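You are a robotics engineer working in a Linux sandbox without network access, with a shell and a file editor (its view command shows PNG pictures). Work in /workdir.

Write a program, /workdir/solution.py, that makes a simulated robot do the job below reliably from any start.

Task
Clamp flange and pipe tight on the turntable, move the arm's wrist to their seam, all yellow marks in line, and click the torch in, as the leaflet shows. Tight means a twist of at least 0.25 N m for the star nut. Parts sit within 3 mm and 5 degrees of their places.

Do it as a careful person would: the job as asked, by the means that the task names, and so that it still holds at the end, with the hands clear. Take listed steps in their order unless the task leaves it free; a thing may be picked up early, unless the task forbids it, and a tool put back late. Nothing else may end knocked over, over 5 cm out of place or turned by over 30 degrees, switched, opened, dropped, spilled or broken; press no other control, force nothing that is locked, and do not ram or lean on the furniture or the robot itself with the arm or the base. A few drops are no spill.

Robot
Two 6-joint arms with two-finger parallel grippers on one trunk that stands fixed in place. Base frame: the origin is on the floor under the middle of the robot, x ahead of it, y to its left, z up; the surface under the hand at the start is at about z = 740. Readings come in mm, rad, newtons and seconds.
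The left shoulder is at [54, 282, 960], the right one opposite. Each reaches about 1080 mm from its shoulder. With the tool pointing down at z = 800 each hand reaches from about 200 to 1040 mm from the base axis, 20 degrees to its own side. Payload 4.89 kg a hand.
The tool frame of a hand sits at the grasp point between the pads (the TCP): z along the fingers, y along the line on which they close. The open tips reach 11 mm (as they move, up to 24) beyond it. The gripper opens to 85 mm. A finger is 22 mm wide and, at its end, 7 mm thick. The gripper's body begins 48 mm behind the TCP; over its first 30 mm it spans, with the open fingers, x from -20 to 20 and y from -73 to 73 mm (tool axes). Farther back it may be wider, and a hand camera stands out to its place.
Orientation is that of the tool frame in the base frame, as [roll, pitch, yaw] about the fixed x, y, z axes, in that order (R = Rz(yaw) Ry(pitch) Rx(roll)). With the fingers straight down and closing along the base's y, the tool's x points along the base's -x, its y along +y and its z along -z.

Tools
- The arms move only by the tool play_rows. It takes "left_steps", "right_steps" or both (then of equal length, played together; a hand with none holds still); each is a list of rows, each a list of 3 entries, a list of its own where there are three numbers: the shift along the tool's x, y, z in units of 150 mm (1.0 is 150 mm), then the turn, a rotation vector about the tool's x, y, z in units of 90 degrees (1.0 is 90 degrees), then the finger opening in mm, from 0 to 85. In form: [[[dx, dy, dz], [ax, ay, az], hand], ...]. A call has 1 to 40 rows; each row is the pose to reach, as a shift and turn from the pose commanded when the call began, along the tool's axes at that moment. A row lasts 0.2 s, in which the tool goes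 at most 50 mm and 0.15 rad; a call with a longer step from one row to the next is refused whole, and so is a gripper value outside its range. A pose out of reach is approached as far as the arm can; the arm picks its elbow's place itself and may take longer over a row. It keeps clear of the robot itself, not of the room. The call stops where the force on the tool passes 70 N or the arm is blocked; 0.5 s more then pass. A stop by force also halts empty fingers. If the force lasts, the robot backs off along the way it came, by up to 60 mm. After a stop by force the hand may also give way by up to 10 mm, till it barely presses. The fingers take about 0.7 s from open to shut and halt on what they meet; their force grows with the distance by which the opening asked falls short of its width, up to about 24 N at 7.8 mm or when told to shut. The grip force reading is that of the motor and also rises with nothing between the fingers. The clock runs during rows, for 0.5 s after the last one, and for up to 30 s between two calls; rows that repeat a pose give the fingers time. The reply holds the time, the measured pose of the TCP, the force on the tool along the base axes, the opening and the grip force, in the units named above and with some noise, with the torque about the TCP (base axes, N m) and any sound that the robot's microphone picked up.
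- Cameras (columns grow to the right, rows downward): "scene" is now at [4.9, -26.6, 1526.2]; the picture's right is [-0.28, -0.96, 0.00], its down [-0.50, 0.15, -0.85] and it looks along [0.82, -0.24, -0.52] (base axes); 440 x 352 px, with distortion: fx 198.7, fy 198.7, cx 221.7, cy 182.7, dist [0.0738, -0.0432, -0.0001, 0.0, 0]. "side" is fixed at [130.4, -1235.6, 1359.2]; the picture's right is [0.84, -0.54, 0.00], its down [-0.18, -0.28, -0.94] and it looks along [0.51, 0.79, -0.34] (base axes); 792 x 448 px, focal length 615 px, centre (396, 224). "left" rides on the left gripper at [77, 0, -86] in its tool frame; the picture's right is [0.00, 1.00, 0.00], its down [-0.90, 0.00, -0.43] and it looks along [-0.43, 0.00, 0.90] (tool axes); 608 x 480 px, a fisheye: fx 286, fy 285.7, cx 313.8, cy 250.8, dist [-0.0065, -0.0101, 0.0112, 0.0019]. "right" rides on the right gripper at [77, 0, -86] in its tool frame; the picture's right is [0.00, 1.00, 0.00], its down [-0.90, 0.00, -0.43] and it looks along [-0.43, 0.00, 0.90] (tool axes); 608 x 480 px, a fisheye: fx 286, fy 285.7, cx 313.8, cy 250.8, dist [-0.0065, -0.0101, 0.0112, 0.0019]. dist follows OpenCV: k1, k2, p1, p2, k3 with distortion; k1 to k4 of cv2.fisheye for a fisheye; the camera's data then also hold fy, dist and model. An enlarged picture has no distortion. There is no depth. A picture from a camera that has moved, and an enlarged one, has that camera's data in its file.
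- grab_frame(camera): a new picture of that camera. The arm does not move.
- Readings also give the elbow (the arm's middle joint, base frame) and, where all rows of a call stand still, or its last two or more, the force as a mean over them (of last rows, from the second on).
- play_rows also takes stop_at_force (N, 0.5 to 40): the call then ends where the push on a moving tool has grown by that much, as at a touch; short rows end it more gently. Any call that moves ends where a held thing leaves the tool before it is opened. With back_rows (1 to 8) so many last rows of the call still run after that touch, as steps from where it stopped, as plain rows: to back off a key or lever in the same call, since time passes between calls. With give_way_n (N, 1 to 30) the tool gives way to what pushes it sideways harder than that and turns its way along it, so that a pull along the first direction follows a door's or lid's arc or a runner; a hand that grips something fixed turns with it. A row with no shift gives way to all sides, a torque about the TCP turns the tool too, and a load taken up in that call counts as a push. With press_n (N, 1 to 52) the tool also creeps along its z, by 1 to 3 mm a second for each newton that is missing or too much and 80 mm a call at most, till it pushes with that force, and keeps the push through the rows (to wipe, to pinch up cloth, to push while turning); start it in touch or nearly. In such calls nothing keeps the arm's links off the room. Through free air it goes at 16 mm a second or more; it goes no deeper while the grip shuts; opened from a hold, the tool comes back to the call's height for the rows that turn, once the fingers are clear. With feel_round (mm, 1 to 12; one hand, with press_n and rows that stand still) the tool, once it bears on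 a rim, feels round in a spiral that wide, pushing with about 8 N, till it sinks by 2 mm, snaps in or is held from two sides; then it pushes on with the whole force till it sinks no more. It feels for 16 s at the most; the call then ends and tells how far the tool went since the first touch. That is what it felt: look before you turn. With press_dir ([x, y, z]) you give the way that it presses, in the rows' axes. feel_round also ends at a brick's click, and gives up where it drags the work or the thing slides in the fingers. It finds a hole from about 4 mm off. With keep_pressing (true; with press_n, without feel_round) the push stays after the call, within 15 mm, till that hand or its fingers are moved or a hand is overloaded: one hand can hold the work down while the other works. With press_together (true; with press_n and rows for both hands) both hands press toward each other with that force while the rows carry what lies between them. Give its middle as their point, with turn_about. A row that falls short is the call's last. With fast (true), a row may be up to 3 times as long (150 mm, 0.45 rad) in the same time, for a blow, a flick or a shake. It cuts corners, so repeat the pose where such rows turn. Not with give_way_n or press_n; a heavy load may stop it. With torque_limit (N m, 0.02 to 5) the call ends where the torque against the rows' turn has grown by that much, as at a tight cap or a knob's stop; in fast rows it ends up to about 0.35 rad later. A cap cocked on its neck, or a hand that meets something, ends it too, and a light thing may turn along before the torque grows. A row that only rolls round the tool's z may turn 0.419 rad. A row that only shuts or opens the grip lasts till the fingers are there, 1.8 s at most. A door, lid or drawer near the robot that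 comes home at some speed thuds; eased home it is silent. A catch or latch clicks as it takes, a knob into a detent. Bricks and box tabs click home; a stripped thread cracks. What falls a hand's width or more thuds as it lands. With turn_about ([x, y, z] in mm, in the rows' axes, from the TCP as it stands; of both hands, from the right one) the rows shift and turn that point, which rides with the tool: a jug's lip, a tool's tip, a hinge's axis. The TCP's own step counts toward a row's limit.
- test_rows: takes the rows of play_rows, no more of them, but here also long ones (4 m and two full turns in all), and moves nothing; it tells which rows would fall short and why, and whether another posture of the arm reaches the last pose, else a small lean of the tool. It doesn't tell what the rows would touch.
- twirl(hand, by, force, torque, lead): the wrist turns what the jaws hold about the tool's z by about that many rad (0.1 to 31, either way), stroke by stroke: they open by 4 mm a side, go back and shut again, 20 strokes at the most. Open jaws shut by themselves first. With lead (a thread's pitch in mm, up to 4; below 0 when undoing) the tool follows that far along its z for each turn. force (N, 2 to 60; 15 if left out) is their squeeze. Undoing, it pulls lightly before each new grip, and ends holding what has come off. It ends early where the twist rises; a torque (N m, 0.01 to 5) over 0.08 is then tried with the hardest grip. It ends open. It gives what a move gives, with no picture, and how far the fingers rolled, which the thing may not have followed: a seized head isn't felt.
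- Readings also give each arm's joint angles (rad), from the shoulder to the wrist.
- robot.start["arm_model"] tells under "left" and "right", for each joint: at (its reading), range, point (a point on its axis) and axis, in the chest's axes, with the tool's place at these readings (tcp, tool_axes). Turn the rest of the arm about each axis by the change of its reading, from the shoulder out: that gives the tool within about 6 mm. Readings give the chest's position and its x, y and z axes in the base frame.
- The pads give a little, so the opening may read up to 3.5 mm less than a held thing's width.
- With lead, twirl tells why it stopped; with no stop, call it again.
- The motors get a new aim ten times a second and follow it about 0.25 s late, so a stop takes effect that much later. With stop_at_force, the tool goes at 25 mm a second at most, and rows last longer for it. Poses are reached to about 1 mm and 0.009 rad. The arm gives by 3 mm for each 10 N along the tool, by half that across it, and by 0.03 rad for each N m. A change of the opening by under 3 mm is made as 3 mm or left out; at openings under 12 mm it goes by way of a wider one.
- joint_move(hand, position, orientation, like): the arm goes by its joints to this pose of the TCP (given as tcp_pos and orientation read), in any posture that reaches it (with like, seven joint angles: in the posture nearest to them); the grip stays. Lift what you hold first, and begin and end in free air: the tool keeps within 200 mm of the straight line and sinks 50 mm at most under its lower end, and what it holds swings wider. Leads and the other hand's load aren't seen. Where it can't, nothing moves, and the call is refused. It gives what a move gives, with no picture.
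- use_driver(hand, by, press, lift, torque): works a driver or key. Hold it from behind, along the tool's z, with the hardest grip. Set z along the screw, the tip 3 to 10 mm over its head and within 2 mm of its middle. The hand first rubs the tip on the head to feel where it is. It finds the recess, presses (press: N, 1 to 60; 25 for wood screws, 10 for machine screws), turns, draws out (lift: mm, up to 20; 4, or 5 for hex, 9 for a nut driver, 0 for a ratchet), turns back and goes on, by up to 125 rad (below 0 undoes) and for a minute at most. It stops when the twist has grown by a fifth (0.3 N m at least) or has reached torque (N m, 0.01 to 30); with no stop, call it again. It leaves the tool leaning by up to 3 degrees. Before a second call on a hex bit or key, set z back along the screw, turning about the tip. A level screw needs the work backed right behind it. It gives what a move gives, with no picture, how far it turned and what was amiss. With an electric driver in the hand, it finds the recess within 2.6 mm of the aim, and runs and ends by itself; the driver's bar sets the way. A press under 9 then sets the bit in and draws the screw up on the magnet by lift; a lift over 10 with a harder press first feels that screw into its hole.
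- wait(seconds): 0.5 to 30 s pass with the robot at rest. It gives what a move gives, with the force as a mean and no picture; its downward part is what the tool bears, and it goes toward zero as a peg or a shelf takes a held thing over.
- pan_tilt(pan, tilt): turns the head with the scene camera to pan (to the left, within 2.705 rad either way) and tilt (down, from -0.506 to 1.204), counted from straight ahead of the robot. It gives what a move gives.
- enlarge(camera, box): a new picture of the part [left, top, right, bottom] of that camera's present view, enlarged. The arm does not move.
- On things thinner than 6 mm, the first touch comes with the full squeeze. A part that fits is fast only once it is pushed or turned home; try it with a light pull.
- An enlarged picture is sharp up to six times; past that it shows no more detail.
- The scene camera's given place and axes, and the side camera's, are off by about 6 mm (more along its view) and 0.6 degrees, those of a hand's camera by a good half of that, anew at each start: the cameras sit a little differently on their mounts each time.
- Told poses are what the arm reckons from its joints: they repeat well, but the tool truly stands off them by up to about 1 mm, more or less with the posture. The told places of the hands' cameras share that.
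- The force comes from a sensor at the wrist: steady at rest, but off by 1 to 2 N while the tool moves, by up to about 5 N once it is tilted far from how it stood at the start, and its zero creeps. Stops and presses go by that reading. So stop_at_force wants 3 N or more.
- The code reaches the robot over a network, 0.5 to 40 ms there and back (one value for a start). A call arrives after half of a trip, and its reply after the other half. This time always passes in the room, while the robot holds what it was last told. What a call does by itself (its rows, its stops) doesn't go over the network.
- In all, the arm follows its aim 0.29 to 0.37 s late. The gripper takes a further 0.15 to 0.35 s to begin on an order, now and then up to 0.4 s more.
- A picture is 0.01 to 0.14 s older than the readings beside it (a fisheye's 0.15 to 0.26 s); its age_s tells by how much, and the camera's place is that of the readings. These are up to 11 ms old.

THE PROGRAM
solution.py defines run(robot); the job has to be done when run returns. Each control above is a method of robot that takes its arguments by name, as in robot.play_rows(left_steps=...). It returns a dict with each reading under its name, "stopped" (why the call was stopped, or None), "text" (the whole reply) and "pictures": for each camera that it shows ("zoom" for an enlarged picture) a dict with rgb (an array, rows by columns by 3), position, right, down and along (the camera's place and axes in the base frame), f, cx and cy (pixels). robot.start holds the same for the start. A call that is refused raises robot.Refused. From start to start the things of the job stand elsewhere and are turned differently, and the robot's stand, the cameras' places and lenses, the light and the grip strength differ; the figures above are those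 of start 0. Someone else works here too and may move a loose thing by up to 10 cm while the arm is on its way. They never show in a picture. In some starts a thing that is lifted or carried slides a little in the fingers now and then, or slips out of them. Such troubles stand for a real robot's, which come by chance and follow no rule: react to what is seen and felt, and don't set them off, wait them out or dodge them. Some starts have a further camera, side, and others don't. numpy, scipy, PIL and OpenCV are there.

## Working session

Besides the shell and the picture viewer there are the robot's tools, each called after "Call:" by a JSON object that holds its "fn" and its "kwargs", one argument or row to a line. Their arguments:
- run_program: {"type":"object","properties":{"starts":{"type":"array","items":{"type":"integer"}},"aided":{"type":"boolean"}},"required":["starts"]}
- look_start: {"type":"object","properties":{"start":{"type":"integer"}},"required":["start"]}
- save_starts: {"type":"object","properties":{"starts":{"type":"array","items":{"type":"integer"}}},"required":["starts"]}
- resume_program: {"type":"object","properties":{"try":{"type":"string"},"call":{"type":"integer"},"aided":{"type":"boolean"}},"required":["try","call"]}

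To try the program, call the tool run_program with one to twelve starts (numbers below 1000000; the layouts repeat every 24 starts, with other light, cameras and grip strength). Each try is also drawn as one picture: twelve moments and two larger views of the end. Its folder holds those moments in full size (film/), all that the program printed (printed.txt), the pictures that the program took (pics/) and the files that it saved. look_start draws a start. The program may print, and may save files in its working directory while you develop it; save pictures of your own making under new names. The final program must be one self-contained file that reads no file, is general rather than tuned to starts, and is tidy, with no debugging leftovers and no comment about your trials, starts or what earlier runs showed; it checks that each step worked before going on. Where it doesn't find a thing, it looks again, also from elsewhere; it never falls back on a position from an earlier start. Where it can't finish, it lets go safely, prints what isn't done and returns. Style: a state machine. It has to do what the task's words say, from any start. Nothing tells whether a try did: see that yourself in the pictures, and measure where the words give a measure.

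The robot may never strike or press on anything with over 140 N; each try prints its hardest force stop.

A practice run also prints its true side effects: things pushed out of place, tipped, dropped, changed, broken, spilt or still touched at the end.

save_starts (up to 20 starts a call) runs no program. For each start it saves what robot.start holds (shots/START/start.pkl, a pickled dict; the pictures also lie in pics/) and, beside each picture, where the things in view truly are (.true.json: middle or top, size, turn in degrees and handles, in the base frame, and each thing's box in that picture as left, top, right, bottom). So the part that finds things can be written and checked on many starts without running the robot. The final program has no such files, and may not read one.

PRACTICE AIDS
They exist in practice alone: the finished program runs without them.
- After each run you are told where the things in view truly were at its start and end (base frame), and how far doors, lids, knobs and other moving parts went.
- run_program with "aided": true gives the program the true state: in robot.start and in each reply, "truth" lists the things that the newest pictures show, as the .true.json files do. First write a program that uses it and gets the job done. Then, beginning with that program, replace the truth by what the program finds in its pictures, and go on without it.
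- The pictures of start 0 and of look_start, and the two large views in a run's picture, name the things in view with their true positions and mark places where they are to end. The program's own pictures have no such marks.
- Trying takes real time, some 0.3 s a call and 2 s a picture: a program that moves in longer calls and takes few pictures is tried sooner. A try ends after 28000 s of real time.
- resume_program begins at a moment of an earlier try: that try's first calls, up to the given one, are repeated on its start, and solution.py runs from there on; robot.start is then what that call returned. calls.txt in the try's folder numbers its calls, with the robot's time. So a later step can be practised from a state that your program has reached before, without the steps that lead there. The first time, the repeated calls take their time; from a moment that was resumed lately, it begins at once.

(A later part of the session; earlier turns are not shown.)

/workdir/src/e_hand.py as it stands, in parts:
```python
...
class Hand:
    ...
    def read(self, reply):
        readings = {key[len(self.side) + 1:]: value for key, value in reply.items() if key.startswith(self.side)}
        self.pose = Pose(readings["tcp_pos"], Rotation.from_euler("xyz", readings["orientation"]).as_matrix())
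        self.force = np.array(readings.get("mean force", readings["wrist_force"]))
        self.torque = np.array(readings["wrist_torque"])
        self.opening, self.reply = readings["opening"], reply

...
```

```bash
cd /workdir && cat src/g_job.py; cat dev/fake.py dev/wrap.py
```

```text
# ---------------------------------------------------------------------------- the job

NUT_TORQUE = 0.4        # N m
THREAD_PITCH = 1.5
JOINT_SLACK = 1.5       # how far from its mark a joint may be seen to stand
MOST_ATTEMPTS = 12      # at any one step


class Job:
    """The state machine. Each state is a method that returns the next one, or None at the end."""

    def __init__(self, robot):
        self.robot = robot
        self.right, self.left = Hand(robot, "right"), Hand(robot, "left")
        self.scene = self.planner = None
        self.step = None            # the thing or joint that is being worked on
        self.grasp = self.place = None
        self.attempts = collections.Counter()
        self.tight = self.snapped = False

    def run(self):
        state = self.survey
        while state:
            note("==", state.__name__, self.step and self.step.name)
            try:
                state = state()
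            except (Mishap, self.robot.Refused) as mishap:
                note("!! mishap", mishap)
                self.attempts[self.step] += 1
                state = None if state == self.finish else self.finish if state == self.recover else self.recover
        if undone := self.undone():
            print("Not done:", ", ".join(step.name for step in undone))

    def undone(self):
        """The leaflet's steps that are still to do, in their order."""
        steps = [*PARTS, WRIST, FOREARM, UPPER_ARM, TORCH]
        if not self.scene:
            return steps
        return [step for step in steps if not (abs(self.scene.rig.angles[step.index] - step.goal) < JOINT_SLACK
                                               if step in JOINTS else step in self.scene.fitted)]

    # helpers

    def park(self, hand):
        goal = hand.leaning(on_bench([500, -450 * hand.inward], 380), 0)
        if length(hand.aim.p - goal.p) > 20:
            hand.travel(*(self.planner.route(hand, goal, self.carried(hand)) if self.planner else [goal]))

    @staticmethod
    def carried(hand):
        return hand.load.thing if hand.load else None

    def go(self, hand, goal, grip=None):
        """Takes the hand to the goal by a free route, with the other hand out of the way."""
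        self.park(self.left if hand is self.right else self.right)
        hand.grip = hand.grip if grip is None else grip
        hand.travel(*self.planner.route(hand, goal, self.carried(hand)), step=30 if hand.load else 45)

    def lookout(self, hand, x, y, height=390, lean=20):
        """A pose from which the hand's camera overlooks the bench ahead of that point of the rig."""
        return Pose(on_bench(self.scene.rig.base.at([x, y, 0]), height), turn(Y, -lean) @ DOWN)

    def overlook(self, hand, pose):
        self.go(hand, pose, grip=85)
        view = hand.look()
        if not hand.mount.any():
            hand.white = view.white = wood_colour(view)
            calibrate(hand, [view], self.scene.rig, rig_doubt=0.1)
        return view

    def shut_on(self, hand, width, name):
        hand.set_fingers(0)
        if abs(hand.opening - width) > 5:
            raise Mishap(f"the fingers didn't close on the {name}")

    # states

    def survey(self):
        """Finds the rig, and from three more views of it its exact place and the camera's."""
        hand = self.right
        self.park(self.left)
        for y in (-420, -150, -620, 50):
            hand.travel(hand.leaning(on_bench([650, y], 400), 20), grip=85)
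            view = hand.look()
            hand.white = view.white = wood_colour(view)
            if rig := find_rig(view):
                break
        else:
            return self.finish
        self.scene = Scene(rig)
        self.planner = Planner(self.scene, self.right, self.left)
        self.scene.search(hand, view, STAND)
        views, above = [view], hand.leaning(rig.stud.at(Z * 270), 20)
        for roll in (-60, 0, 60):
            self.go(hand, hand.rolled(rig.stud.at(110 * Z) - 170 * above.z, above.z, roll))
            views += [hand.look(), hand.look_at(rig.stud.at(100 * Z), 85)]
        rig = calibrate(hand, views[:1] + views[1::2], rig, rig_doubt=8)
        self.scene.rig = calibrate(hand, views, rig, rig_doubt=3)
        note("calibrated", hand.mount.round(2).tolist(), self.scene.rig.base.p.round(2).tolist(), self.scene.rig.base.x.round(4).tolist())
        return self.take_stock

    def take_stock(self):
        """Finds the leaflet and the parts."""
        for hand, y in ((self.right, 240), (self.left, 480)):
            view = self.overlook(hand, self.lookout(hand, -280, y))
            if not self.scene.leaflet:
                self.scene.find_leaflet(view)
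            for part in PARTS:
                if part not in self.scene.loose:
                    self.scene.search(hand, view, part)
            if self.scene.leaflet and all(part in self.scene.loose for part in PARTS):
                break
        return self.next_step

    def next_step(self):
        undone = self.undone()
        if not undone:
            return self.finish
        self.step = undone[0]
        self.attempts[self.step] += 1
        if self.attempts[self.step] > MOST_ATTEMPTS:
            return self.finish
        if self.step in JOINTS:
            return self.turn_joint
        return self.approach if self.step in self.scene.loose else self.find

    def find(self):
        """Looks for the thing from one place after another."""
        thing, right, left = self.step, self.right, self.left
        lookouts = [(right, -280, 240), (left, -280, 480), (right, -280, -120), (right, -170, 60), (right, -170, -260)]
        if thing is TORCH:
            lookouts = [lookouts[k] for k in (2, 4, 3, 0, 1)]
        for hand, x, y in lookouts:
            view = self.overlook(hand, self.lookout(hand, x, y))
            if thing is TORCH and STAND in self.scene.loose:
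                self.scene.inspect(hand, STAND, self.scene.loose[STAND])
            if self.scene.search(hand, view, thing, thorough=True):
                return self.approach
        self.attempts[thing] += 3
        return self.check_torch if thing is TORCH else self.check_part

    def approach(self):
        """Brings a hand over the thing and makes sure that it still lies there."""
        thing, looked = self.step, None
        for _ in range(5):
            self.grasp, self.place = self.planner.final_grasp(thing, self.scene.loose[thing]), None
            if not self.grasp:
                self.grasp, self.place = self.planner.transfer(thing)
            hand, hover = self.grasp.hand, self.grasp.pose.shifted(HOVER * Z)
            if looked is hand and length(hover.p - hand.aim.p) < 12 and angle_of(hover.R.T @ hand.aim.R) < 16:
                hand.travel(hover, grip=self.grasp.opening)
                return self.pick
            if not hand.mount.any():
                self.overlook(hand, self.lookout(hand, -280, 480))
            self.go(hand, hover, grip=self.grasp.opening)
            expected, looked = self.scene.loose.pop(thing), hand
            if not self.scene.inspect(hand, thing, expected) and not self.scene.search(hand, hand.look(), thing):
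                break
        return self.next_step

    def pick(self):
        grasp, thing = self.grasp, self.step
        hand = grasp.hand
        self.scene.loose.pop(thing)
        hand.move(grasp.pose, step=10, stop_at_force=6)
        if length(hand.pose.p - grasp.pose.p) > 4:
            raise Mishap(f"the fingers met something on their way to the {thing.name}")
        grasp.load.pose = hand.pose.inverse() @ grasp.pose @ grasp.load.pose
        self.shut_on(hand, thing.width, thing.name)
        hand.load = grasp.load
        hand.travel(hand.aim.shifted(HOVER * Z), step=20)
        return self.set_down if self.place else self.insert if thing is TORCH else self.thread

    def set_down(self):
        """Sets the thing down where the right hand can take it anew."""
        hand = self.grasp.hand
        load = hand.load
        self.go(hand, self.place.shifted(HOVER * Z))
        hand.travel(self.place.shifted(22 * Z), step=20)
        hand.move(self.place.shifted(-4 * Z), step=4, stop_at_force=4)
        self.scene.loose[load.thing] = (self.place @ load.pose).shifted((hand.pose.p - self.place.p) * [1, 1, 0])
        hand.set_fingers(min(load.thing.width + 18, 85))
        hand.travel(self.place.shifted(HOVER * Z), step=25)
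        return self.next_step

    def line_up(self, out, mate):
        """Holds the load that far out on the axis of its seat. Gives the seated pose and the shortfall."""
        hand = self.right
        thing, seat = hand.load.thing, self.scene.seat(hand.load.thing)
        for _ in range(4):
            if not (delivery := self.planner.delivery(hand.load)):
                raise Mishap(f"the {thing.name} can't be fitted in this grip")
            self.go(hand, delivery[0].shifted(out * seat.z))
            before = hand.load.pose
            middle = (hand.pose @ before).at([0, 0, thing.points[:, 2].min() / 2 + 5])
            offset = self.scene.measure_load(hand.look_at(middle, thing.radius * 0.7 + 26), hand.load, mate)
            if length(hand.load.pose.p - before.p) < 4 and angle_between(hand.load.pose.z, before.z) < 5:
                break
        held = hand.pose @ hand.load.pose
        tool = hand.pose.turned(swing(held.z, seat.z), held.p).shifted(seat.p + offset - held.p)
        hand.travel(tool.shifted(out * seat.z + 5 * Z), tool.shifted((out - 6) * seat.z), step=10)
        return tool, delivery[1]

    def thread(self):
        """Slides the part down the stud onto its seat."""
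        hand, part = self.right, self.step
        out = STUD_TOP + ABOVE_STUD - part.seat
        mate = placed([TURNTABLE], self.scene.rig.stud) + self.scene.stack()
        rest = STUD_TOP - 4.5 - part.seat if part is NUT else 0
        for attempt in range(4):
            seated, short = self.line_up(out, mate)
            bottom = seated.shifted((short or rest - 3) * Z)
            hand.move(bottom, step=5, stop_at_force=7)
            if attempt and hand.pose.p[2] - seated.p[2] > max(short, rest) + 3:
                hand.move(hand.aim, rest=2, press_n=10, feel_round=3, press_dir=(hand.aim.R.T @ -Z).tolist())
                hand.move(bottom.shifted((hand.aim.p - bottom.p) * [1, 1, 0]), step=5, stop_at_force=7)
            note("thread: above seat", round(hand.pose.p[2] - seated.p[2], 1), "short", short, "side", (hand.pose.p - seated.p)[:2])
            if hand.pose.p[2] - seated.p[2] < max(short, rest) + 3:
                if part is NUT:
                    return self.tighten
                hand.set_fingers(min(part.width + 16, 85))
                hand.travel(seated.shifted(out * Z), step=25)
                return self.check_part
            hand.travel(hand.aim.shifted((seated.p[2] + out - hand.aim.p[2]) * Z), step=15)
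        raise Mishap(f"the {part.name} doesn't go onto the stud")

    def tighten(self):
        hand = self.right
        hand.load = None
        for _ in range(4):
            hand.read(self.robot.twirl(hand=hand.side, by=25, force=20, torque=NUT_TORQUE, lead=THREAD_PITCH))
            hand.aim, hand.grip = hand.pose, round(hand.opening)
            if hand.reply["stopped"]:
                self.tight = True
                break
        hand.travel(hand.aim.shifted(45 * Z), step=25)
        return self.check_part

    def check_part(self):
        """Sees whether the part is on its seat."""
        hand, part, stud = self.right, self.step, self.scene.rig.stud
        if length(hand.aim.p - stud.at(200 * Z)) > 70:
            self.go(hand, hand.leaning(stud.at(215 * Z), 20), grip=85)
        rise = self.scene.height_on_stud(hand.look_at(stud.at((part.seat + 20) * Z), 60), part)
        if rise is not None and rise < 2.5 and (self.tight or part is not NUT):
            self.scene.fitted.append(part)
        return self.next_step

    def look_at_arm(self):
        hand, rig = self.right, self.scene.rig
        middle = (rig.socket.p + rig.fore.at(200 * Z)) / 2
        if not self.scene.read_joints(hand.look_at(middle, 110)):
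            for x, y in ((-260, 0), (-260, 160), (-260, -120)):
                if self.scene.read_joints(self.overlook(hand, self.lookout(hand, x, y, height=340, lean=25))):
                    return
            raise Mishap("the teaching arm isn't to be seen")

    def turn_joint(self):
        """Turns the joint by its knob until it clicks in at its mark."""
        hand, joint = self.right, self.step
        tool, start = self.planner.knob_path(joint), self.scene.rig.angles[joint.index]
        way = np.sign(joint.goal - start)
        self.go(hand, tool(start).shifted(-HOVER * tool(start).z), grip=joint.width + 22)
        if hand.move(tool(start), step=10, stop_at_force=8):
            raise Mishap(f"the fingers met something on their way to the {joint.name}'s knob")
        self.shut_on(hand, joint.width, "knob")
        if len(angles := np.arange(start, joint.goal - 5 * way, 3 * way)) > 1:
            hand.follow([tool(angle) for angle in angles[1:]], stop_at_force=30)
        for beyond in np.arange(4) + joint.lag:
            hand.move(tool(joint.goal + way * beyond), step=3, rest=1, stop_at_force=30)
            if hand.heard("click"):
                break
        self.scene.rig = self.scene.rig.bent(joint, joint.goal)
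        hand.move(tool(joint.goal), step=3)
        hand.set_fingers(joint.width + 22)
        hand.travel(tool(joint.goal).shifted(-HOVER * hand.aim.z), step=25)
        self.look_at_arm()
        return self.next_step

    def insert(self):
        """Slides the torch into the socket and pushes it home."""
        hand, axis = self.right, self.scene.rig.socket.z
        seated, _ = self.line_up(TORCH_OUT, placed([SOCKET], self.scene.rig.socket))
        hand.move(seated.shifted(4 * axis), step=5, stop_at_force=6)
        raise SystemExit

    def check_torch(self):
        return self.finish

    def recover(self):
        """Frees the hands after a mishap."""
        for hand in (self.right, self.left):
            if hand.load:
                return self.finish
            if hand.aim.p[2] < BENCH + 300:
                hand.set_fingers(max(hand.grip, min(hand.opening + 20, 85)))
                hand.move(hand.aim.shifted(-40 * hand.aim.z), step=15, stop_at_force=15)
        return self.next_step if self.scene else self.finish

    def finish(self):
        for hand in (self.right, self.left):
            self.park(hand)


def run(robot):
    Job(robot).run()
# a kinematic stand-in for the robot, with the finders replaced by the truth: exercises planner and states
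exec(open('/workdir/dev/lib.py').read())
import time
class Fake:
    class Refused(Exception): pass
    def __init__(s,n):
        s.start=pickle.load(open(f'/workdir/shots/{n}/start.pkl','rb')); s.r={k:v for k,v in s.start.items()}; s.t=0; s.text=''
    def pose(s,h): return Pose(s.r[h+'_tcp_pos'],Rotation.from_euler('xyz',s.r[h+'_orientation']).as_matrix())
    def play_rows(s,**k):
        h='left' if 'left_steps' in k else 'right'; rows=k[h+'_steps']; P=s.pose(h); last=Pose(); assert len(rows)<=40
        for d,a,g in rows:
            q=Pose(np.array(d)*150,spin(np.array(a)*90)); assert length(q.p-last.p)<=50 and angle_of(q.R.T@last.R)<8.59,(length(q.p-last.p),angle_of(q.R.T@last.R)); 
            s.t+=max(.2,length(q.p-last.p)/25 if 'stop_at_force' in k else 0); last=q; assert 0<=g<=85
            if getattr(J,h).links(P@q) is None: print('   unreachable row',h,(P@q).p,getattr(J,h).roll(P@q))
        P=P@last; s.t+=.5; s.r[h+'_tcp_pos']=P.p; s.r[h+'_orientation']=Rotation.from_matrix(P.R).as_euler('xyz'); s.r[h+'_opening']=g if g else J.step.width
        s.r['text']='heard: click, snap'; s.r['stopped']=None; return dict(s.r)
    def twirl(s,**k): return dict(s.r,stopped='tight')
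def main(n):
    global J,find_rig,calibrate,wood_colour,note
    th=truth(n); R=Fake(n); J=Job(R); TR={NAMES[k]:true_pose(t) for k,t in th.items() if k in NAMES}; rig=true_rig(th); TR[STAND]=rig.base@Pose([-50,-220,0]); log=[]
    class V: pass
    Hand.look=lambda *a:V(); Hand.look_at=lambda *a:V(); find_rig=lambda v:rig; wood_colour=lambda v:np.ones(3)
    def calibrate(h,*a,**k): h.mount=np.ones(6); return rig
    def see(sc,hand,thing,exp=None):
        if exp is not None and thing is not STAND and length(exp.p-TR[thing].p)>20: TR[thing]=exp
        sc.loose[thing]=TR[thing]; return True
    Scene.inspect=see; Scene.search=lambda sc,h,v,t,thorough=False:see(sc,h,t)
    L={0:(1041,-17,2.7,19),1:(1062,87,-7,26),2:(1043,-81,0,22),3:(1031,-44,15.7,26),4:(1024,64,16.6,26),5:(1082,54,-10,23),6:(1092,12,6,18),7:(1071,87,4,24),8:(1065,79,8,24),9:(1036,-51,6,20),10:(1077,12,0,25),11:(1006,28,3,24)}.get(n,(rig.base.p[0]+130,rig.base.p[1]+360,0,20))
    Scene.find_leaflet=lambda sc,v:setattr(sc,'leaflet',Pose([L[0],L[1],740],turn(Z,L[2])@turn(Y,L[3]-90)))
    Scene.height_on_stud=lambda *a:0; Scene.read_joints=lambda *a:True; Scene.measure_load=lambda *a:np.zeros(3)
    def note(*a):
        if a[0]=='==':
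            if a[1]=='pick': g=J.grasp; log.append(f"{a[2][:4]}:{g.hand.side[0]}{angle_between(g.pose.z,-Z):.0f}/{g.hand.roll(g.pose):.0f}/{g.opening}"+(f"->{J.place.p[:2].round()}" if J.place else ''))
        elif a[0].startswith('!!'): log.append(str(a[1]))
        elif a[0].startswith('thread') and a[3]: log.append(f'short{a[3]:.0f}')
    if len(sys.argv)>2 and sys.argv[1]=='drop':
        rng=np.random.default_rng(n)
        for t in PARTS: TR[t]=t.resting(TR[t].p,t.rests[rng.integers(1,len(t.rests))],rng.uniform(0,360))
    t=time.time()
    try: J.run()
    except SystemExit: log.append('OK')
    print(n,f'sim {R.t:.0f} cpu {time.time()-t:.0f}',' '.join(log))
for n in sys.argv[1:]:
    if n.isdigit(): main(int(n))
# ---- development wrapper: logging and saving of pictures
import pickle, time
from PIL import Image
np.set_printoptions(precision=1,suppress=True,linewidth=200)
COUNT=[0]; TRUTH={}
_LOG=open('log.txt','w',buffering=1); _print=print
def note(*a): _print(*a,file=_LOG)
def print(*a): _print(*a); note('>>',*a)
def _log(h,tag):
    r=h.reply; extra=[l for l in r['text'].split('\n') if not l.startswith(('left','right_','right joints','chest','head','time_s','stops so far'))]
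    note(f"{r['time_s']:6.1f} {h.side[0]} {tag}",h.pose.p-Z*740,'z',np.round(h.pose.z,2).tolist(),'q6 %.0f'%h.roll(h.pose),'F',h.force,'T',np.round(h.torque,2).tolist(),'op',h.opening,' '.join(extra)[:300])
_read=Hand.read
def _r(self,reply):
    _read(self,reply); _log(self,'')
Hand.read=_r
def _saver(f):
    def g(self,*a,**k):
        v=f(self,*a,**k); COUNT[0]+=1; v.number=COUNT[0]
        p=dict(v.lens,tool=(v.tool.p,v.tool.R),opening=self.opening,mount=self.mount,white=self.white,side=self.side,truth=dict(TRUTH))
        ok,buf=cv2.imencode('.png',p.pop('rgb')[...,::-1]); p['png']=buf.tobytes()
        pickle.dump(p,open(f'v{COUNT[0]:03d}.pkl','wb')); note(f'       view {COUNT[0]} {f.__name__} {self.side}')
        return v
    return g
Hand.look=_saver(Hand.look); Hand.look_at=_saver(Hand.look_at)
```

```bash
cd /workdir && cat src/c_vision.py src/d_scene.py
```

```text
# ---------------------------------------------------------------------------- pictures

# Colours are told apart by their hue, saturation and lightness against the bench's wood.
COLOURS = {"red": [(-33, 5), (0.45, 9), (-9, 9)], "copper": [(-58, -33), (0.42, 9), (-9, 9)],
           "brass": [(-90, -62), (0.48, 9), (-9, 9)], "green": [(-130, -92), (0.15, 0.6), (-0.7, 9)],
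           "teal": [(-180, -130), (0.17, 9), (-9, -0.1)], "steel": [(-180, 180), (0, 0.14), (-0.7, 9)],
           "plate": [(-180, 180), (0, 0.15), (-0.9, 0)], "iron": [(-180, 180), (0, 0.36), (-9, -0.42)],
           "paper": [(-180, 180), (0, 0.14), (-0.35, 9)]}


class View:
    """A picture of a hand camera, with the camera's pose and the fingers that stand in its way."""

    def __init__(self, picture, tool, opening, mount, white):
        self.lens, self.tool, self.white = picture, tool, white
        self.rgb = np.asarray(picture["rgb"], np.float32)
        self.smooth = cv2.GaussianBlur(self.rgb, (0, 0), 1.0)
        self.size = np.array(self.rgb.shape[1::-1])
        self.told = Pose(tool.at(CAMERA.p), np.array([picture[k] for k in ("right", "down", "along")]).T)
        self.fingers = placed(fingers(round(opening)), tool)
        self.calibrate(mount)

    def calibrate(self, mount):
        self.camera = self.told @ Pose(mount[:3], spin(mount[3:]))

    def tints(self):
        red, green, blue = np.log((cv2.GaussianBlur(self.rgb, (0, 0), 0.7) + 8) / (self.white + 8)).transpose(2, 0, 1)
        u, v = red - green + 0.1, blue - green - 0.24
        shade = np.dstack([np.degrees(np.arctan2(v, u)), np.hypot(u, v), (red + green + blue) / 3])
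        return {name: np.float32(cv2.inRange(shade, *np.array(limits, float).T) > 0) for name, limits in COLOURS.items()}

    @functools.lru_cache(maxsize=4)
    def ridges(self, blur):
        """How clear an edge there is near each pixel, for eight directions of its normal."""
        image = cv2.GaussianBlur(self.rgb, (0, 0), blur)
        across, down = (cv2.Sobel(image, -1, *order) * blur / 8 for order in ((1, 0), (0, 1)))
        slopes = [length(across * np.cos(a) + down * np.sin(a)) for a in np.arange(8) * np.pi / 8]
        return np.array([np.tanh(np.maximum(slopes[k] - slopes[k - 4], 0) / 12) for k in range(8)], np.float32)

    def pixels(self, points):
        return project(self.lens, self.camera.local(points))

    def scale(self, point):
        """Pixels to the mm at that point."""
        return self.lens["f"] / length(point - self.camera.p)

    def shows(self, points, blockers, margin=3):
        pixels = self.pixels(points)
        inside = ((pixels > margin) & (pixels < self.size - 1 - margin)).all(1)
        inside &= unit(self.camera.local(points))[:, 2] > 0.55
        inside[inside] = ~hidden(points[inside], self.camera.p, list(blockers) + self.fingers)
        return inside

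    def outline(self, body, blockers=()):
        """The body's visible edges: their points on each shape, and all their pixels and normals."""
        edges = [shape.edges(pose.local(self.camera.p)) for shape, pose in body]
        points = np.vstack([pose.at(e[0]) for (_, pose), e in zip(body, edges)])
        tangents = np.vstack([e[1] @ pose.R.T for (_, pose), e in zip(body, edges)])
        seen = self.shows(points, body + list(blockers))
        pixels = self.pixels(points[seen])
        along = unit(self.pixels(points[seen] + 0.05 * tangents[seen]) - pixels)
        picks = np.split(seen, np.cumsum([len(e[0]) for e in edges])[:-1])
        return [e[0][pick] for e, pick in zip(edges, picks)], pixels, along[:, ::-1] * [-1, 1]

    def surface(self, body, blockers=()):
        """Points on the body's visible faces, by their colour."""
        faces = {}
        for shape, pose in body:
            points, normals = pose.at(shape.skin[0]), shape.skin[1] @ pose.R.T
            points = points[(unit(self.camera.p - points) * normals).sum(1) > 0.4]
            points = points[self.shows(points, body + list(blockers))]
            if len(points) and shape.colour:
                faces.setdefault(shape.colour, []).append(points)
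        return {colour: np.vstack(points) for colour, points in faces.items()}

    def spots(self, points):
        """The rows and columns in which the points show."""
        pixels = np.clip(self.pixels(points.reshape(-1, 3)).round(), 0, self.size - 1).astype(int)
        return pixels[:, 1].reshape(points.shape[:-1]), pixels[:, 0].reshape(points.shape[:-1])

    def colouring(self, body, shifts, blockers=()):
        """For each shift of the body, the share of its visible faces that have their colour."""
        hits = [self.tints[colour][self.spots(points + shifts[:, None])]
                for colour, points in self.surface(body, blockers).items()]
        return np.hstack(hits).mean(1) if hits else np.zeros(len(shifts))

    def likeness(self, body, shifts, slack, blockers=()):
        """For each shift of the body, how well it suits the picture if it may be off by the slack."""
        edges, _, normals = self.outline(body, blockers)
        points = np.vstack([pose.at(p) for (_, pose), p in zip(body, edges)])
        if len(points) < 20:
            return np.zeros(len(shifts))
        some = np.linspace(0, len(points) - 1, min(len(points), 160)).astype(int)
        ways = np.round(np.arctan2(normals[some, 1], normals[some, 0]) * 8 / np.pi).astype(int) % 8
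        ridges = self.ridges(max(round(slack * self.scale(points[0])), 1))
        edge = ridges[(ways, *self.spots(points[some] + shifts[:, None]))].sum(1) / (len(some) + 8)
        return edge + 0.4 * self.colouring(body, shifts, blockers)

    def snap(self, pixels, normals, width):
        """How far along each normal the nearest clear edge lies, and how much to trust it."""
        steps = np.arange(-width - 1, width + 1.01, 0.5)
        along = normals[:, ::-1] * [1, -1]
        strip = 0
        for side in (-2, 0, 2):
            at = (pixels[:, None] + steps[:, None] * normals[:, None] + side * along[:, None]).astype(np.float32)
            strip = strip + cv2.remap(self.smooth, at[..., 0], at[..., 1], cv2.INTER_CUBIC,
                                      borderMode=cv2.BORDER_REPLICATE) / 3
        slope = length(strip[:, 2:] - strip[:, :-2])
        before, here, after, steps = slope[:, :-2], slope[:, 1:-1], slope[:, 2:], steps[2:-2]
        merit = np.minimum(here, 25) * np.exp(-0.5 * (steps / (0.6 * width)) ** 2)
        merit *= (here >= before) & (here > after) & (here > 3)
        best = np.arange(len(pixels)), merit.argmax(1)
        bend = np.minimum(before[best] - 2 * here[best] + after[best], -1e-6)
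        offset = steps[best[1]] + np.clip(0.25 * (before[best] - after[best]) / bend, -0.5, 0.5)
        return offset, np.minimum(here[best] / 12, 1) * (merit[best] > 0)

    def support(self, body, blockers=()):
        """The share of the body's visible outline that lies on an edge in the picture."""
        _, pixels, normals = self.outline(body, blockers)
        if len(pixels) < 20:
            return 0.0
        offset, trust = self.snap(pixels, normals, 4)
        slack = 0.7 + 0.25 * self.scale(body[0][1].p)
        return float(np.mean((np.abs(offset) < slack) * np.minimum(2 * trust, 1)))

    def quality(self, body, blockers=()):
        """How surely the body is there, from 0 to 1.5, by its edges and its colours."""
        return self.support(body, blockers) + 0.5 * self.colouring(body, np.zeros((1, 3)), blockers)[0]


def project(lens, points):
    """The pixels of points that are given in the camera's frame."""
    across, depth = points[:, :2], points[:, 2]
    if lens.get("model") == "fisheye":
        angle = np.arctan2(length(across), depth)
        radius = angle * np.polyval([*lens["dist"][::-1], 1], angle ** 2)
        across = unit(across) * radius[:, None]
    else:
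        across = across / np.maximum(depth, 1)[:, None]
    return across * [lens["f"], lens.get("fy", lens["f"])] + [lens["cx"], lens["cy"]]


def lattice(reach, pitch, axes=(X, Y)):
    steps = np.arange(-(reach // pitch), reach // pitch + 1) * pitch
    return np.array(list(itertools.product(steps, repeat=len(axes)))) @ np.array(axes)


def match(view, guesses, build, shifts, slack, blockers=()):
    """The guess, and the shift of its body, that suit the picture best, and how well."""
    scores = np.array([view.likeness(build(guess), shifts, slack, blockers) for guess in guesses])
    best, shift = np.unravel_index(scores.argmax(), scores.shape)
    return guesses[best], shifts[shift], scores.max()


def fit(views, build, spread, widths, blockers=()):
    """The parameters at which build(parameters, view) gives a body that lies on the views' edges.

    The parameters start at zero and are expected to stay within about their spread. The widths
    are the search widths for edges, in pixels, from round to round.
    """
    spread = np.asarray(spread, float)
    x = np.zeros(len(spread))
    for width in widths:
        rows, gaps, trusts = [], [], []
        for view in views:
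            points, pixels, normals = view.outline(build(x, view), blockers)
            if not len(pixels):
                continue
            columns = []
            for step in np.eye(len(x)) * 0.02:
                moved = np.vstack([pose.at(p) for (_, pose), p in zip(build(x + step, view), points)])
                columns.append(((view.pixels(moved) - pixels) * normals).sum(1) / 0.02)
            gap, trust = view.snap(pixels, normals, width)
            rows.append(np.array(columns).T), gaps.append(gap), trusts.append(trust)
        if not rows:
            break
        slopes, gap, trust = np.vstack(rows), np.concatenate(gaps), np.concatenate(trusts)
        prior = (max(width / 2, 2) / spread) ** 2
        change = np.zeros(len(x))
        for softness in np.geomspace(width, max(width / 6, 0.5), 6):
            weight = trust ** 2 / (1 + ((gap - slopes @ change) / softness) ** 2)
            weighted = slopes.T * weight
            change = np.linalg.solve(weighted @ slopes + np.diag(prior), weighted @ gap - prior * x)
        x += change
    return x


# ---------------------------------------------------------------------------- finding things

LIKELY, SURE = 0.55, 0.95       # a likeness that is worth a close look, and a quality that settles it


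def nudged(pose, x, frame=np.eye(3)):
    """The pose, shifted by the first three numbers and turned by the last three, along the frame's axes."""
    return pose.turned(frame @ x[3:6], pose.p).shifted(frame @ x[:3])


def widths_for(view, point, doubt):
    """Search widths in pixels that start wide enough for a doubt of so many mm."""
    return np.geomspace(max(doubt * view.scale(point), 4), 2.5, 5).round()


def wood_colour(view):
    """The colour of the bench top, from its warm pixels that aren't overexposed."""
    points = on_bench(view.tool.p + 220 * X) + lattice(260, 6)
    rgb = view.smooth[view.spots(points[view.shows(points, [])])]
    warmth = np.log((rgb[:, 0] + 8) / (rgb[:, 2] + 8))
    wood = rgb[(warmth > 0.18) & (warmth < 0.6) & (rgb.max(1) < 253)]
    return np.percentile(wood, 60, axis=0) if len(wood) > 50 else np.median(rgb, axis=0)


def patches(view, colour, middle, blockers):
    """The places on the bench, round the middle, where a patch of the colour stands out."""
    points = on_bench(middle, 12) + lattice(640, 5)
    tinted = view.tints[colour][view.spots(points)].reshape(round(len(points) ** 0.5), -1)
    contrast = cv2.GaussianBlur(tinted, (0, 0), 3) - cv2.GaussianBlur(tinted, (0, 0), 9)
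    peaks = points[((contrast == cv2.dilate(contrast, np.ones((9, 9)))) & (contrast > 0.04)).ravel()]
    return peaks[view.shows(peaks, blockers)]


def find_rig(view):
    """The rig with its joints at their detents, or None."""
    guesses = [Rig(Pose(on_bench(view.tool.p + [ahead, aside, 0]), turn(Z, yaw)), [90, 45, 0])
               for ahead in (130, 280, 430) for aside in range(-450, 451, 150) for yaw in range(-28, 29, 7)]
    rig, shift, _ = match(view, guesses, Rig.fixed, lattice(75, 7.5), 4)
    guesses = [rig.changed(shift, yaw) for yaw in range(-6, 7, 2)]
    rig, shift, _ = match(view, guesses, Rig.fixed, lattice(21, 3), 1.5)
    rig = rig.changed(shift)
    x = fit([view], lambda x, _: rig.changed(x * [1, 1, 0], x[2]).fixed(), [5, 5, 3], (4, 3, 2))
    rig = find_detents(view, rig.changed(x * [1, 1, 0], x[2]))
    return rig if view.support(rig.fixed(), rig.arm()) > 0.45 else None


def find_detents(view, rig):
    for joint in JOINTS * 2:
        guesses = [rig.bent(joint, angle) for angle in joint.detents]
        rig = match(view, guesses, Rig.arm, lattice(4, 2), 2, rig.fixed())[0]
    return rig


def calibrate(hand, views, rig, rig_doubt):
    """Finds how the hand's camera sits on its mount, and the rig's exact place, from views of the rig."""
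    def build(x, view):
        seen_from = view.camera @ (view.told @ Pose(x[:3], spin(x[3:6]))).inverse()
        return [(shape, seen_from @ pose) for shape, pose in rig.changed(x[6:9], x[9]).body()]

    for view in views:
        view.calibrate(np.zeros(6))
    spread = [3, 3, 3, 0.35, 0.35, 0.35] + [rig_doubt * k for k in (1, 1, 0.1, 0.1)]
    x = fit(views, build, spread, (12, 8, 6, 4, 3, 2.5, 2.5))
    hand.mount = x[:6]
    for view in views:
        view.calibrate(hand.mount)
    return rig.changed(x[6:9], x[9])


def in_sight(view, thing, pose, blockers):
    """One if enough of the thing shows in the view to judge it by, else less."""
    return min(view.shows(pose.at(thing.points), blockers).mean() / 0.6, 1)


def rough_pose(view, thing, spot, tilts, blockers):
    """How well the thing suits the view, resting at one of the tilts near the spot, and in which pose."""
    lying_yaws = range(0, 360, 4 if thing is TORCH else 15)
    upright_yaws = range(0, 60, 15) if thing is NUT else [0]
    guesses = [thing.resting(spot, tilt, yaw) for tilt in tilts for yaw in (lying_yaws if tilt % 180 else upright_yaws)]
    pose, shift, score = match(view, guesses, thing.body, lattice(66 if thing is STAND else 22, 2), 1.5, blockers)
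    pose = pose.shifted(shift)
    return score * in_sight(view, thing, pose, blockers), pose


class Scene:
    """What is known of the things on the bench."""

    def __init__(self, rig):
        self.rig, self.leaflet = rig, None
        self.loose = {}         # the poses of the things that lie about
        self.fitted = []        # the parts that sit on the stud, and the torch once it is in

    def seat(self, thing):
        if thing is TORCH:
            return self.rig.socket @ Pose(15 * Z)
        return self.rig.stud @ Pose(thing.seat * Z)

    def stack(self):
        return [item for part in self.fitted if part is not TORCH for item in part.body(self.seat(part))]

    def arm(self, rig):
        return rig.arm() + (TORCH.body(rig.socket @ Pose(15 * Z)) if TORCH in self.fitted else [])

    def clutter(self, without=None):
        body = placed(LEAFLET, self.leaflet) if self.leaflet else []
        return body + [item for thing, pose in self.loose.items() if thing is not without for item in thing.body(pose)]

    def visible(self, without=None):
        """All that can hide something."""
        return self.rig.fixed() + self.arm(self.rig) + self.stack() + self.clutter(without)

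    def floor(self, point):
        """The point of the rig's plate or of the bench's free front part under that point, or None."""
        local = (self.rig.base.local(point) * [1, 1, 0])[None]
        if BENCH_TOP.distance(local - Z)[0] > 0 or BENCH_BACK[0].distance(local + Z)[0] < 0:
            return None
        return on_bench(point, PLATE.high[2] if PLATE.distance(local + Z)[0] < 0 else 0)

    def find_leaflet(self, view):
        def standing(point, yaw, lean):
            return Pose(point, turn(Z, yaw) @ turn(Y, lean - 90))

        sheet, blockers = functools.partial(placed, LEAFLET), self.rig.body()
        guesses = [standing(self.rig.base.at([x, y, 0]), yaw, 23)
                   for yaw in range(-24, 25, 4) for x in (50, 170) for y in range(130, 620, 120)]
        pose, shift, _ = match(view, guesses, sheet, lattice(60, 6), 4, blockers)
        guesses = [standing(pose.p + shift, np.degrees(np.arctan2(-pose.y[0], pose.y[1])) + yaw, lean)
                   for yaw in range(-6, 7, 2) for lean in range(17, 30, 3)]
        pose, shift, score = match(view, guesses, sheet, lattice(21, 3), 2, blockers)
        if score > 0.75:
            self.leaflet = pose.shifted(shift)

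    def search(self, hand, view, thing, thorough=False):
        """Looks closely at the likeliest places for the thing in the view. True if it is at one of them."""
        blockers = self.visible(without=thing)
        spots = list(patches(view, thing.colour, self.rig.base.at(BENCH_TOP.middle), blockers))
        if thorough and thing in (FLANGE, PIPE):
            tiles = PLATE.middle + lattice(180, 36)
            spots += list(self.rig.base.at(tiles[PLATE.distance(tiles) < 0]))
        spots = [spot for spot in map(self.floor, spots) if spot is not None]
        tilts = thing.rests if thorough else thing.rests[:1]
        ranked = sorted((rough_pose(view, thing, spot, tilts, blockers) for spot in spots), key=lambda r: -r[0])
        return any(self.inspect(hand, thing, pose) for score, pose in ranked[:3] if score > LIKELY)

    def inspect(self, hand, thing, expected):
        """Looks closely where the thing is expected and notes its pose. True if it is there."""
        return self.identify(hand.look_at(expected.at(thing.middle), thing.radius + 22), thing, expected)

    def identify(self, view, thing, expected):
        blockers, spot = self.visible(without=thing), self.floor(expected.at(thing.middle))
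        if spot is None:
            return False
        spot = on_bench(expected.at(thing.cue * Z), spot[2] - BENCH)
        sightings = []
        for tilt in thing.rests:
            pose = rough_pose(view, thing, spot, [tilt], blockers)[1]
            spread = [3, 3, 2, 3, 3, 6] if tilt % 180 else [3, 3, 0.1, 0.1, 0.1, 6]
            x = fit([view], lambda x, _: thing.body(nudged(pose, x)), spread, widths_for(view, pose.p, 4), blockers)
            pose = nudged(pose, x)
            sightings.append((view.quality(thing.body(pose), blockers) * in_sight(view, thing, pose, blockers), pose))
        quality, pose = max(sightings, key=lambda s: s[0] + 0.08 * (s is sightings[0]))
        note("identify", thing.name, [round(s[0], 2) for s in sightings], pose.p, pose.z)
        if quality > SURE:
            self.loose[thing] = pose
        return quality > SURE

    def height_on_stud(self, view, part):
        """How far above its seat the part sits on the stud, or None if it isn't there."""
        seat, blockers = self.seat(part), self.visible(without=part)
        guesses = [seat.turned(yaw * Z, seat.p).shifted(rise * Z) for rise in np.arange(0, part.guide - part.seat + 5, 4)
                   for yaw in (range(0, 60, 10) if part is NUT else [0])]
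        pose, shift, _ = match(view, guesses, part.body, lattice(2, 1, [Z]), 1, blockers)
        pose = pose.shifted(shift)
        x = fit([view], lambda x, _: part.body(nudged(pose, x)), [0.6, 0.6, 2, 1, 1, 6],
                widths_for(view, pose.p, 2.5), blockers)
        pose = nudged(pose, x)
        quality = view.quality(part.body(pose), blockers)
        note("on stud", part.name, round(quality, 2), pose.p - seat.p, pose.z)
        return pose.p[2] - seat.p[2] if quality > SURE - 0.1 else None

    def read_joints(self, view):
        """Notes how the teaching arm's joints stand. True if the arm is seen to stand so."""
        blockers = self.rig.fixed() + self.stack() + self.clutter()
        for reach, pitch in ((6, 2), (48, 3)):
            rig = self.rig
            for joint in JOINTS * 2:
                guesses = [rig.bent(joint, rig.angles[joint.index] + bend) for bend in range(-reach, reach + 1, pitch)]
                rig = match(view, guesses, self.arm, np.zeros((1, 3)), 2, blockers)[0]
            x = fit([view], lambda x, _: self.arm(rig.changed(x[3:], bends=x[:3])), [3, 3, 3, 0.3, 0.3, 0.3],
                    widths_for(view, rig.socket.p, 4), blockers)
            support = view.support(self.arm(rig.changed(x[3:], bends=x[:3])), blockers)
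            note("joints", rig.angles + x[:3], x[3:], round(support, 2))
            if support > 0.5:
                self.rig = rig.changed(bends=x[:3])
                return True
        return False

    def measure_load(self, view, load, mate):
        """Notes how the load sits in the fingers; gives how far off its mate seems in the same view."""
        thing, tool = load.thing, view.tool
        guesses = [(tool @ load.pose).turned(angle * tool.y, tool.at(10 * Z)) for angle in range(-24, 25, 3)]
        if thing is NUT:
            guesses = [pose.turned(yaw * pose.z, pose.p) for pose in guesses for yaw in range(0, 60, 10)]
        pose, shift, _ = match(view, guesses, thing.body, lattice(12, 1, (tool.x, tool.z)), 1)
        pose = pose.shifted(shift)
        x = fit([view], lambda x, _: thing.body(nudged(pose, x, tool.R)) + [(s, p.shifted(x[6:])) for s, p in mate],
                [6, 1, 6, 1, 4, 1, 0.5, 0.5, 0.3], widths_for(view, pose.p, 2.5))
        pose = nudged(pose, x, tool.R)
        quality = view.quality(thing.body(pose))
        note("load", thing.name, round(quality, 2), "moved", (tool.inverse() @ pose).p - load.pose.p,
             tool.R.T @ swing((tool @ load.pose).z, pose.z), "mate", x[6:])
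        if quality > SURE - 0.15:
            load.pose = tool.inverse() @ pose
        return x[6:]
```

```bash
cd /workdir && cat dev/lib.py; pgrep -af python; cat > dev/prof.py <<'EOF'
import sys, signal, cProfile, pstats, faulthandler
sys.argv=['x']+sys.argv[1:]
src=open('/workdir/dev/fake.py').read()
def stop(*a): raise KeyboardInterrupt
signal.signal(signal.SIGALRM,stop); signal.alarm(60)
pr=cProfile.Profile(); pr.enable()
try: exec(src)
except KeyboardInterrupt:
    import traceback; traceback.print_exc()
pr.disable(); pstats.Stats(pr).sort_stats('cumtime').print_stats(22)
EOF
OMP_NUM_THREADS=1 timeout 100 python dev/prof.py 0 2>&1 | cut -c1-160 | tail -70
```

```text
import sys,glob,pickle,json,os
from PIL import Image
exec(''.join(open(f).read() for f in sorted(glob.glob('/workdir/src/[a-z]_*.py'))))
note=print
np.set_printoptions(precision=2,suppress=True,linewidth=200)
M0=np.array([-1.77,-.41,.45,.12,.048,-.03])
def load(f,opening=85,mount=M0):
    p=pickle.load(open(f,'rb'))
    if 'png' in p: p['rgb']=cv2.imdecode(np.frombuffer(p['png'],np.uint8),1)[...,::-1]
    return View(p,Pose(*p['tool']),p.get('opening',opening),p.get('mount',mount),p.get('white',np.ones(3)))
def start_view(s,side):
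    st=pickle.load(open(f'/workdir/shots/{s}/start.pkl','rb'))
    return View(st['pictures'][side],Pose(st[side+'_tcp_pos'],Rotation.from_euler('xyz',st[side+'_orientation']).as_matrix()),85,np.zeros(6),np.ones(3))
def truth(s):
    th={}
    for f in glob.glob(f'/workdir/shots/{s}/pics/*.true.json'):
        for t in json.load(open(f))['things']: th[t['name']]=t
    return th
def draw(v,body,blockers=(),s=1,text=None):
    im=cv2.resize(v.rgb.astype(np.uint8),None,fx=s,fy=s,interpolation=cv2.INTER_CUBIC)
    _,px,n=v.outline(body,blockers)
    if len(px):
        off,tr=v.snap(px,n,4)
        for u,o,t in zip((px+.5)*s-.5,off,tr): cv2.circle(im,(int(u[0]*8),int(u[1]*8)),8,(0,255,0) if abs(o)<1.3 and t>0 else (255,0,255),-1,cv2.LINE_AA,3)
    if text: cv2.putText(im,text,(4,14),0,.45,(255,255,0),1)
    return im
def grid(ims,name,nc=3,s=1):
    ims=[cv2.resize(i,None,fx=s,fy=s,interpolation=cv2.INTER_AREA) for i in ims]
    w=max(i.shape[1] for i in ims);h=max(i.shape[0] for i in ims)
    M=np.zeros((h*((len(ims)+nc-1)//nc),w*nc,3),np.uint8)
    for k,i in enumerate(ims): M[(k//nc)*h:(k//nc)*h+i.shape[0],(k%nc)*w:(k%nc)*w+i.shape[1]]=i
    Image.fromarray(M).save(name)
def ortho(v,o,u,w,ur,vr,sc=5,step=10):
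    o,u,w=map(lambda a:np.array(a,float),(o,u,w))
    U,V=np.meshgrid(np.arange(ur[0],ur[1],1/sc),np.arange(vr[1],vr[0],-1/sc)); P=o+U[...,None]*u+V[...,None]*w
    uv=v.pixels(P.reshape(-1,3)).reshape(*U.shape,2).astype(np.float32)
    im=cv2.remap(v.rgb.astype(np.uint8),uv[...,0],uv[...,1],cv2.INTER_CUBIC); ov=im.copy()
    A=np.arange(np.ceil(ur[0]/step)*step,ur[1],step); B=np.arange(np.ceil(vr[0]/step)*step,vr[1],step)
    for a in A: x=int(round((a-ur[0])*sc)); cv2.line(ov,(x,0),(x,im.shape[0]),(255,0,255),1)
    for a in B: y=int(round((vr[1]-a)*sc)); cv2.line(ov,(0,y),(im.shape[1],y),(255,0,255),1)
    im=cv2.addWeighted(im,.7,ov,.3,0)
    for a in A: cv2.putText(im,'%d'%a,(int(round((a-ur[0])*sc))+1,10),0,.33,(0,255,255),1)
    for a in B: cv2.putText(im,'%d'%a,(0,int(round((vr[1]-a)*sc))-2),0,.33,(0,255,255),1)
    return im
def shape_fit(views,model,P,free,widths=(10,6,4,3,3),verbose=True):
    """slow generic fit where shapes may change: model(P,view)->body"""
    from scipy.optimize import least_squares
    P=dict(P)
    for w in widths:
        obs=[]
        for v in views:
            b=model(P,v); _,px,n=v.outline(b); off,tr=v.snap(px,n,w); obs.append((px+off[:,None]*n,n,tr,px))
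        x0=np.array([P[k] for k in free],float); J=[];g=[];T=[]
        for v,(q,n,tr,px) in zip(views,obs):
            cols=[]
            for k in free:
                Q=dict(P); Q[k]+=.01; b=model(Q,v)
                pts=np.vstack([pose.at(s.edges(pose.local(v.camera.p))[0]) for s,pose in b]); u=v.pixels(pts)
                from scipy.spatial import cKDTree
                d,i=cKDTree(u).query(px); cols.append(np.where(d<.3,((u[i]-px)*n).sum(1)/.01,0))
            J.append(np.array(cols).T); g.append(((q-px)*n).sum(1)); T.append(tr)
        J,g,T=np.vstack(J),np.concatenate(g),np.concatenate(T); ch=np.zeros(len(free))
        for s in np.geomspace(w,max(w/6,.5),6):
            W=J.T*(T**2/(1+((g-J@ch)/s)**2)); ch=np.linalg.solve(W@J+np.eye(len(free))*.5,W@g)
        P.update(zip(free,x0+ch))
    if verbose: print({k:round(float(P[k]),2) for k in free},[round(v.support(model(P,v)),2) for v in views])
    return P
NAMES={'copper mandrel':MANDREL,'steel flange':FLANGE,'pipe stub':PIPE,'brass clamp washer':WASHER,'star nut':NUT,'teaching torch':TORCH}
def true_pose(t):
    if t['name']=='teaching torch':
        R=turn(Z,t['yaw']+90)@turn(Y,90); return Pose(np.array(t['centre'])+R[:,2]*19.5,R)
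    return Pose(on_bench(t['centre']),turn(Z,t['yaw']))
def true_rig(th): return Rig(Pose(on_bench(th['upper arm']['pivot'])),[90,45,0])
Not done: torch
0 sim 185 cpu 20 mand:r25/-2/49 short8 flan:r25/3/80 short12 pipe:r12/4/56 wash:l25/-6/62->[810.  33.] wash:r12/7/62 star:r25/10/62->[707. 168.] star:r0/3/62 th
         15450999 function calls (15431052 primitive calls) in 21.143 seconds

   Ordered by: cumulative time
   List reduced from 2379 to 22 due to restriction <22>

   ncalls  tottime  percall  cumtime  percall filename:lineno(function)
    396/1    0.046    0.000   21.145   21.145 {built-in method builtins.exec}
        1    0.000    0.000   21.143   21.143 <string>:1(<module>)
        1    0.000    0.000   20.349   20.349 <string>:18(main)
        1    0.001    0.001   20.345   20.345 <string>:1207(run)
       29    0.001    0.000   17.930    0.618 <string>:1239(go)
3738/2748    0.008    0.000   17.813    0.006 {built-in method builtins.all}
       32    0.007    0.000   17.782    0.556 <string>:1019(route)
     8549    0.022    0.000   17.372    0.002 <string>:1043(<genexpr>)
       13    0.002    0.000   16.965    1.305 <string>:1328(approach)
    10477    0.039    0.000   16.209    0.002 <string>:998(room)
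     9942    0.010    0.000   15.416    0.002 <string>:1023(room)
    23655    0.922    0.000   13.663    0.001 <string>:216(clearance)
   516603    6.296    0.000    7.220    0.000 <string>:149(distance)
   258926    1.553    0.000    3.206    0.000 <string>:183(distance)
    13695    0.240    0.000    3.184    0.000 <string>:864(links)
     8141    0.023    0.000    3.001    0.000 <string>:1047(margin_at)
    44684    0.407    0.000    2.872    0.000 <string>:842(wrist)
     1257    0.088    0.000    2.111    0.002 <string>:877(between)
   465762    0.987    0.000    2.018    0.000 <string>:23(length)
   921725    1.861    0.000    1.861    0.000 {method 'reduce' of 'numpy.ufunc' objects}
     8549    0.017    0.000    1.849    0.000 <string>:1042(<genexpr>)
```

```bash
cd /workdir && OMP_NUM_THREADS=1 timeout 60 python -u dev/fake.py 0 2>&1 | cut -c1-600; OMP_NUM_THREADS=1 timeout 100 python -u dev/prof.py 8 2>&1 | cut -c1-200 | head -70
```

```text
Not done: torch
0 sim 185 cpu 16 mand:r25/-2/49 short8 flan:r25/3/80 short12 pipe:r12/4/56 wash:l25/-6/62->[810.  33.] wash:r12/7/62 star:r25/10/62->[707. 168.] star:r0/3/62 there is no free way for the right hand there is no free way for the right hand there is no free way for the right hand there is no free way for the right hand there is no free way for the right hand there is no free way for the right hand
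Traceback (most recent call last):
  File "/workdir/dev/prof.py", line 7, in <module>
    try: exec(src)
         ~~~~^^^^^
  File "<string>", line 44, in <module>
  File "<string>", line 40, in main
  File "<string>", line 1212, in run
  File "<string>", line 1334, in approach
  File "<string>", line 1104, in transfer
  File "<string>", line 1129, in placement
  File "<string>", line 1090, in final_grasp
  File "<string>", line 1090, in <genexpr>
  File "<string>", line 1082, in grasps
  File "<string>", line 1015, in room_on_floor
  File "<string>", line 1015, in <genexpr>
  File "<string>", line 1001, in room
  File "<string>", line 866, in links
  File "<string>", line 848, in wrist
  File "/workdir/dev/prof.py", line 4, in stop
    def stop(*a): raise KeyboardInterrupt
                  ^^^^^^^^^^^^^^^^^^^^^^^
KeyboardInterrupt
         56761561 function calls (56633964 primitive calls) in 59.999 seconds

   Ordered by: cumulative time
   List reduced from 2418 to 22 due to restriction <22>

   ncalls  tottime  percall  cumtime  percall filename:lineno(function)
    396/1    0.046    0.000   60.000   60.000 {built-in method builtins.exec}
        1    0.000    0.000   59.998   59.998 <string>:1(<module>)
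        1    0.000    0.000   59.455   59.455 <string>:18(main)
        1    0.000    0.000   59.444   59.444 <string>:1207(run)
        6    0.001    0.000   57.905    9.651 <string>:1328(approach)
        3    0.000    0.000   57.011   19.004 <string>:1092(transfer)
        3    0.006    0.002   56.813   18.938 <string>:1108(placement)
      407    0.001    0.000   56.498    0.139 {built-in method builtins.next}
      139    0.002    0.000   56.429    0.406 <string>:1085(final_grasp)
      149    0.103    0.001   56.407    0.379 <string>:1090(<genexpr>)
   122156    0.169    0.000   35.333    0.000 <string>:998(room)
     5184    0.130    0.000   28.876    0.006 <string>:1057(grasps)
     5210    0.057    0.000   27.797    0.005 <string>:1008(room_on_floor)
     5042    0.457    0.000   27.721    0.005 <string>:1138(delivery)
471867/359742    0.115    0.000   23.779    0.000 {built-in method builtins.min}
    20839    0.063    0.000   23.658    0.001 <string>:1015(<genexpr>)
    44889    1.496    0.000   22.191    0.000 <string>:216(clearance)
   340365    2.897    0.000   21.305    0.000 <string>:842(wrist)
   211422    1.030    0.000   14.153    0.000 <string>:850(roll)
   127298    0.894    0.000   13.905    0.000 <string>:864(links)
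     5207    0.083    0.000   12.289    0.002 {method 'sort' of 'list' objects}
```

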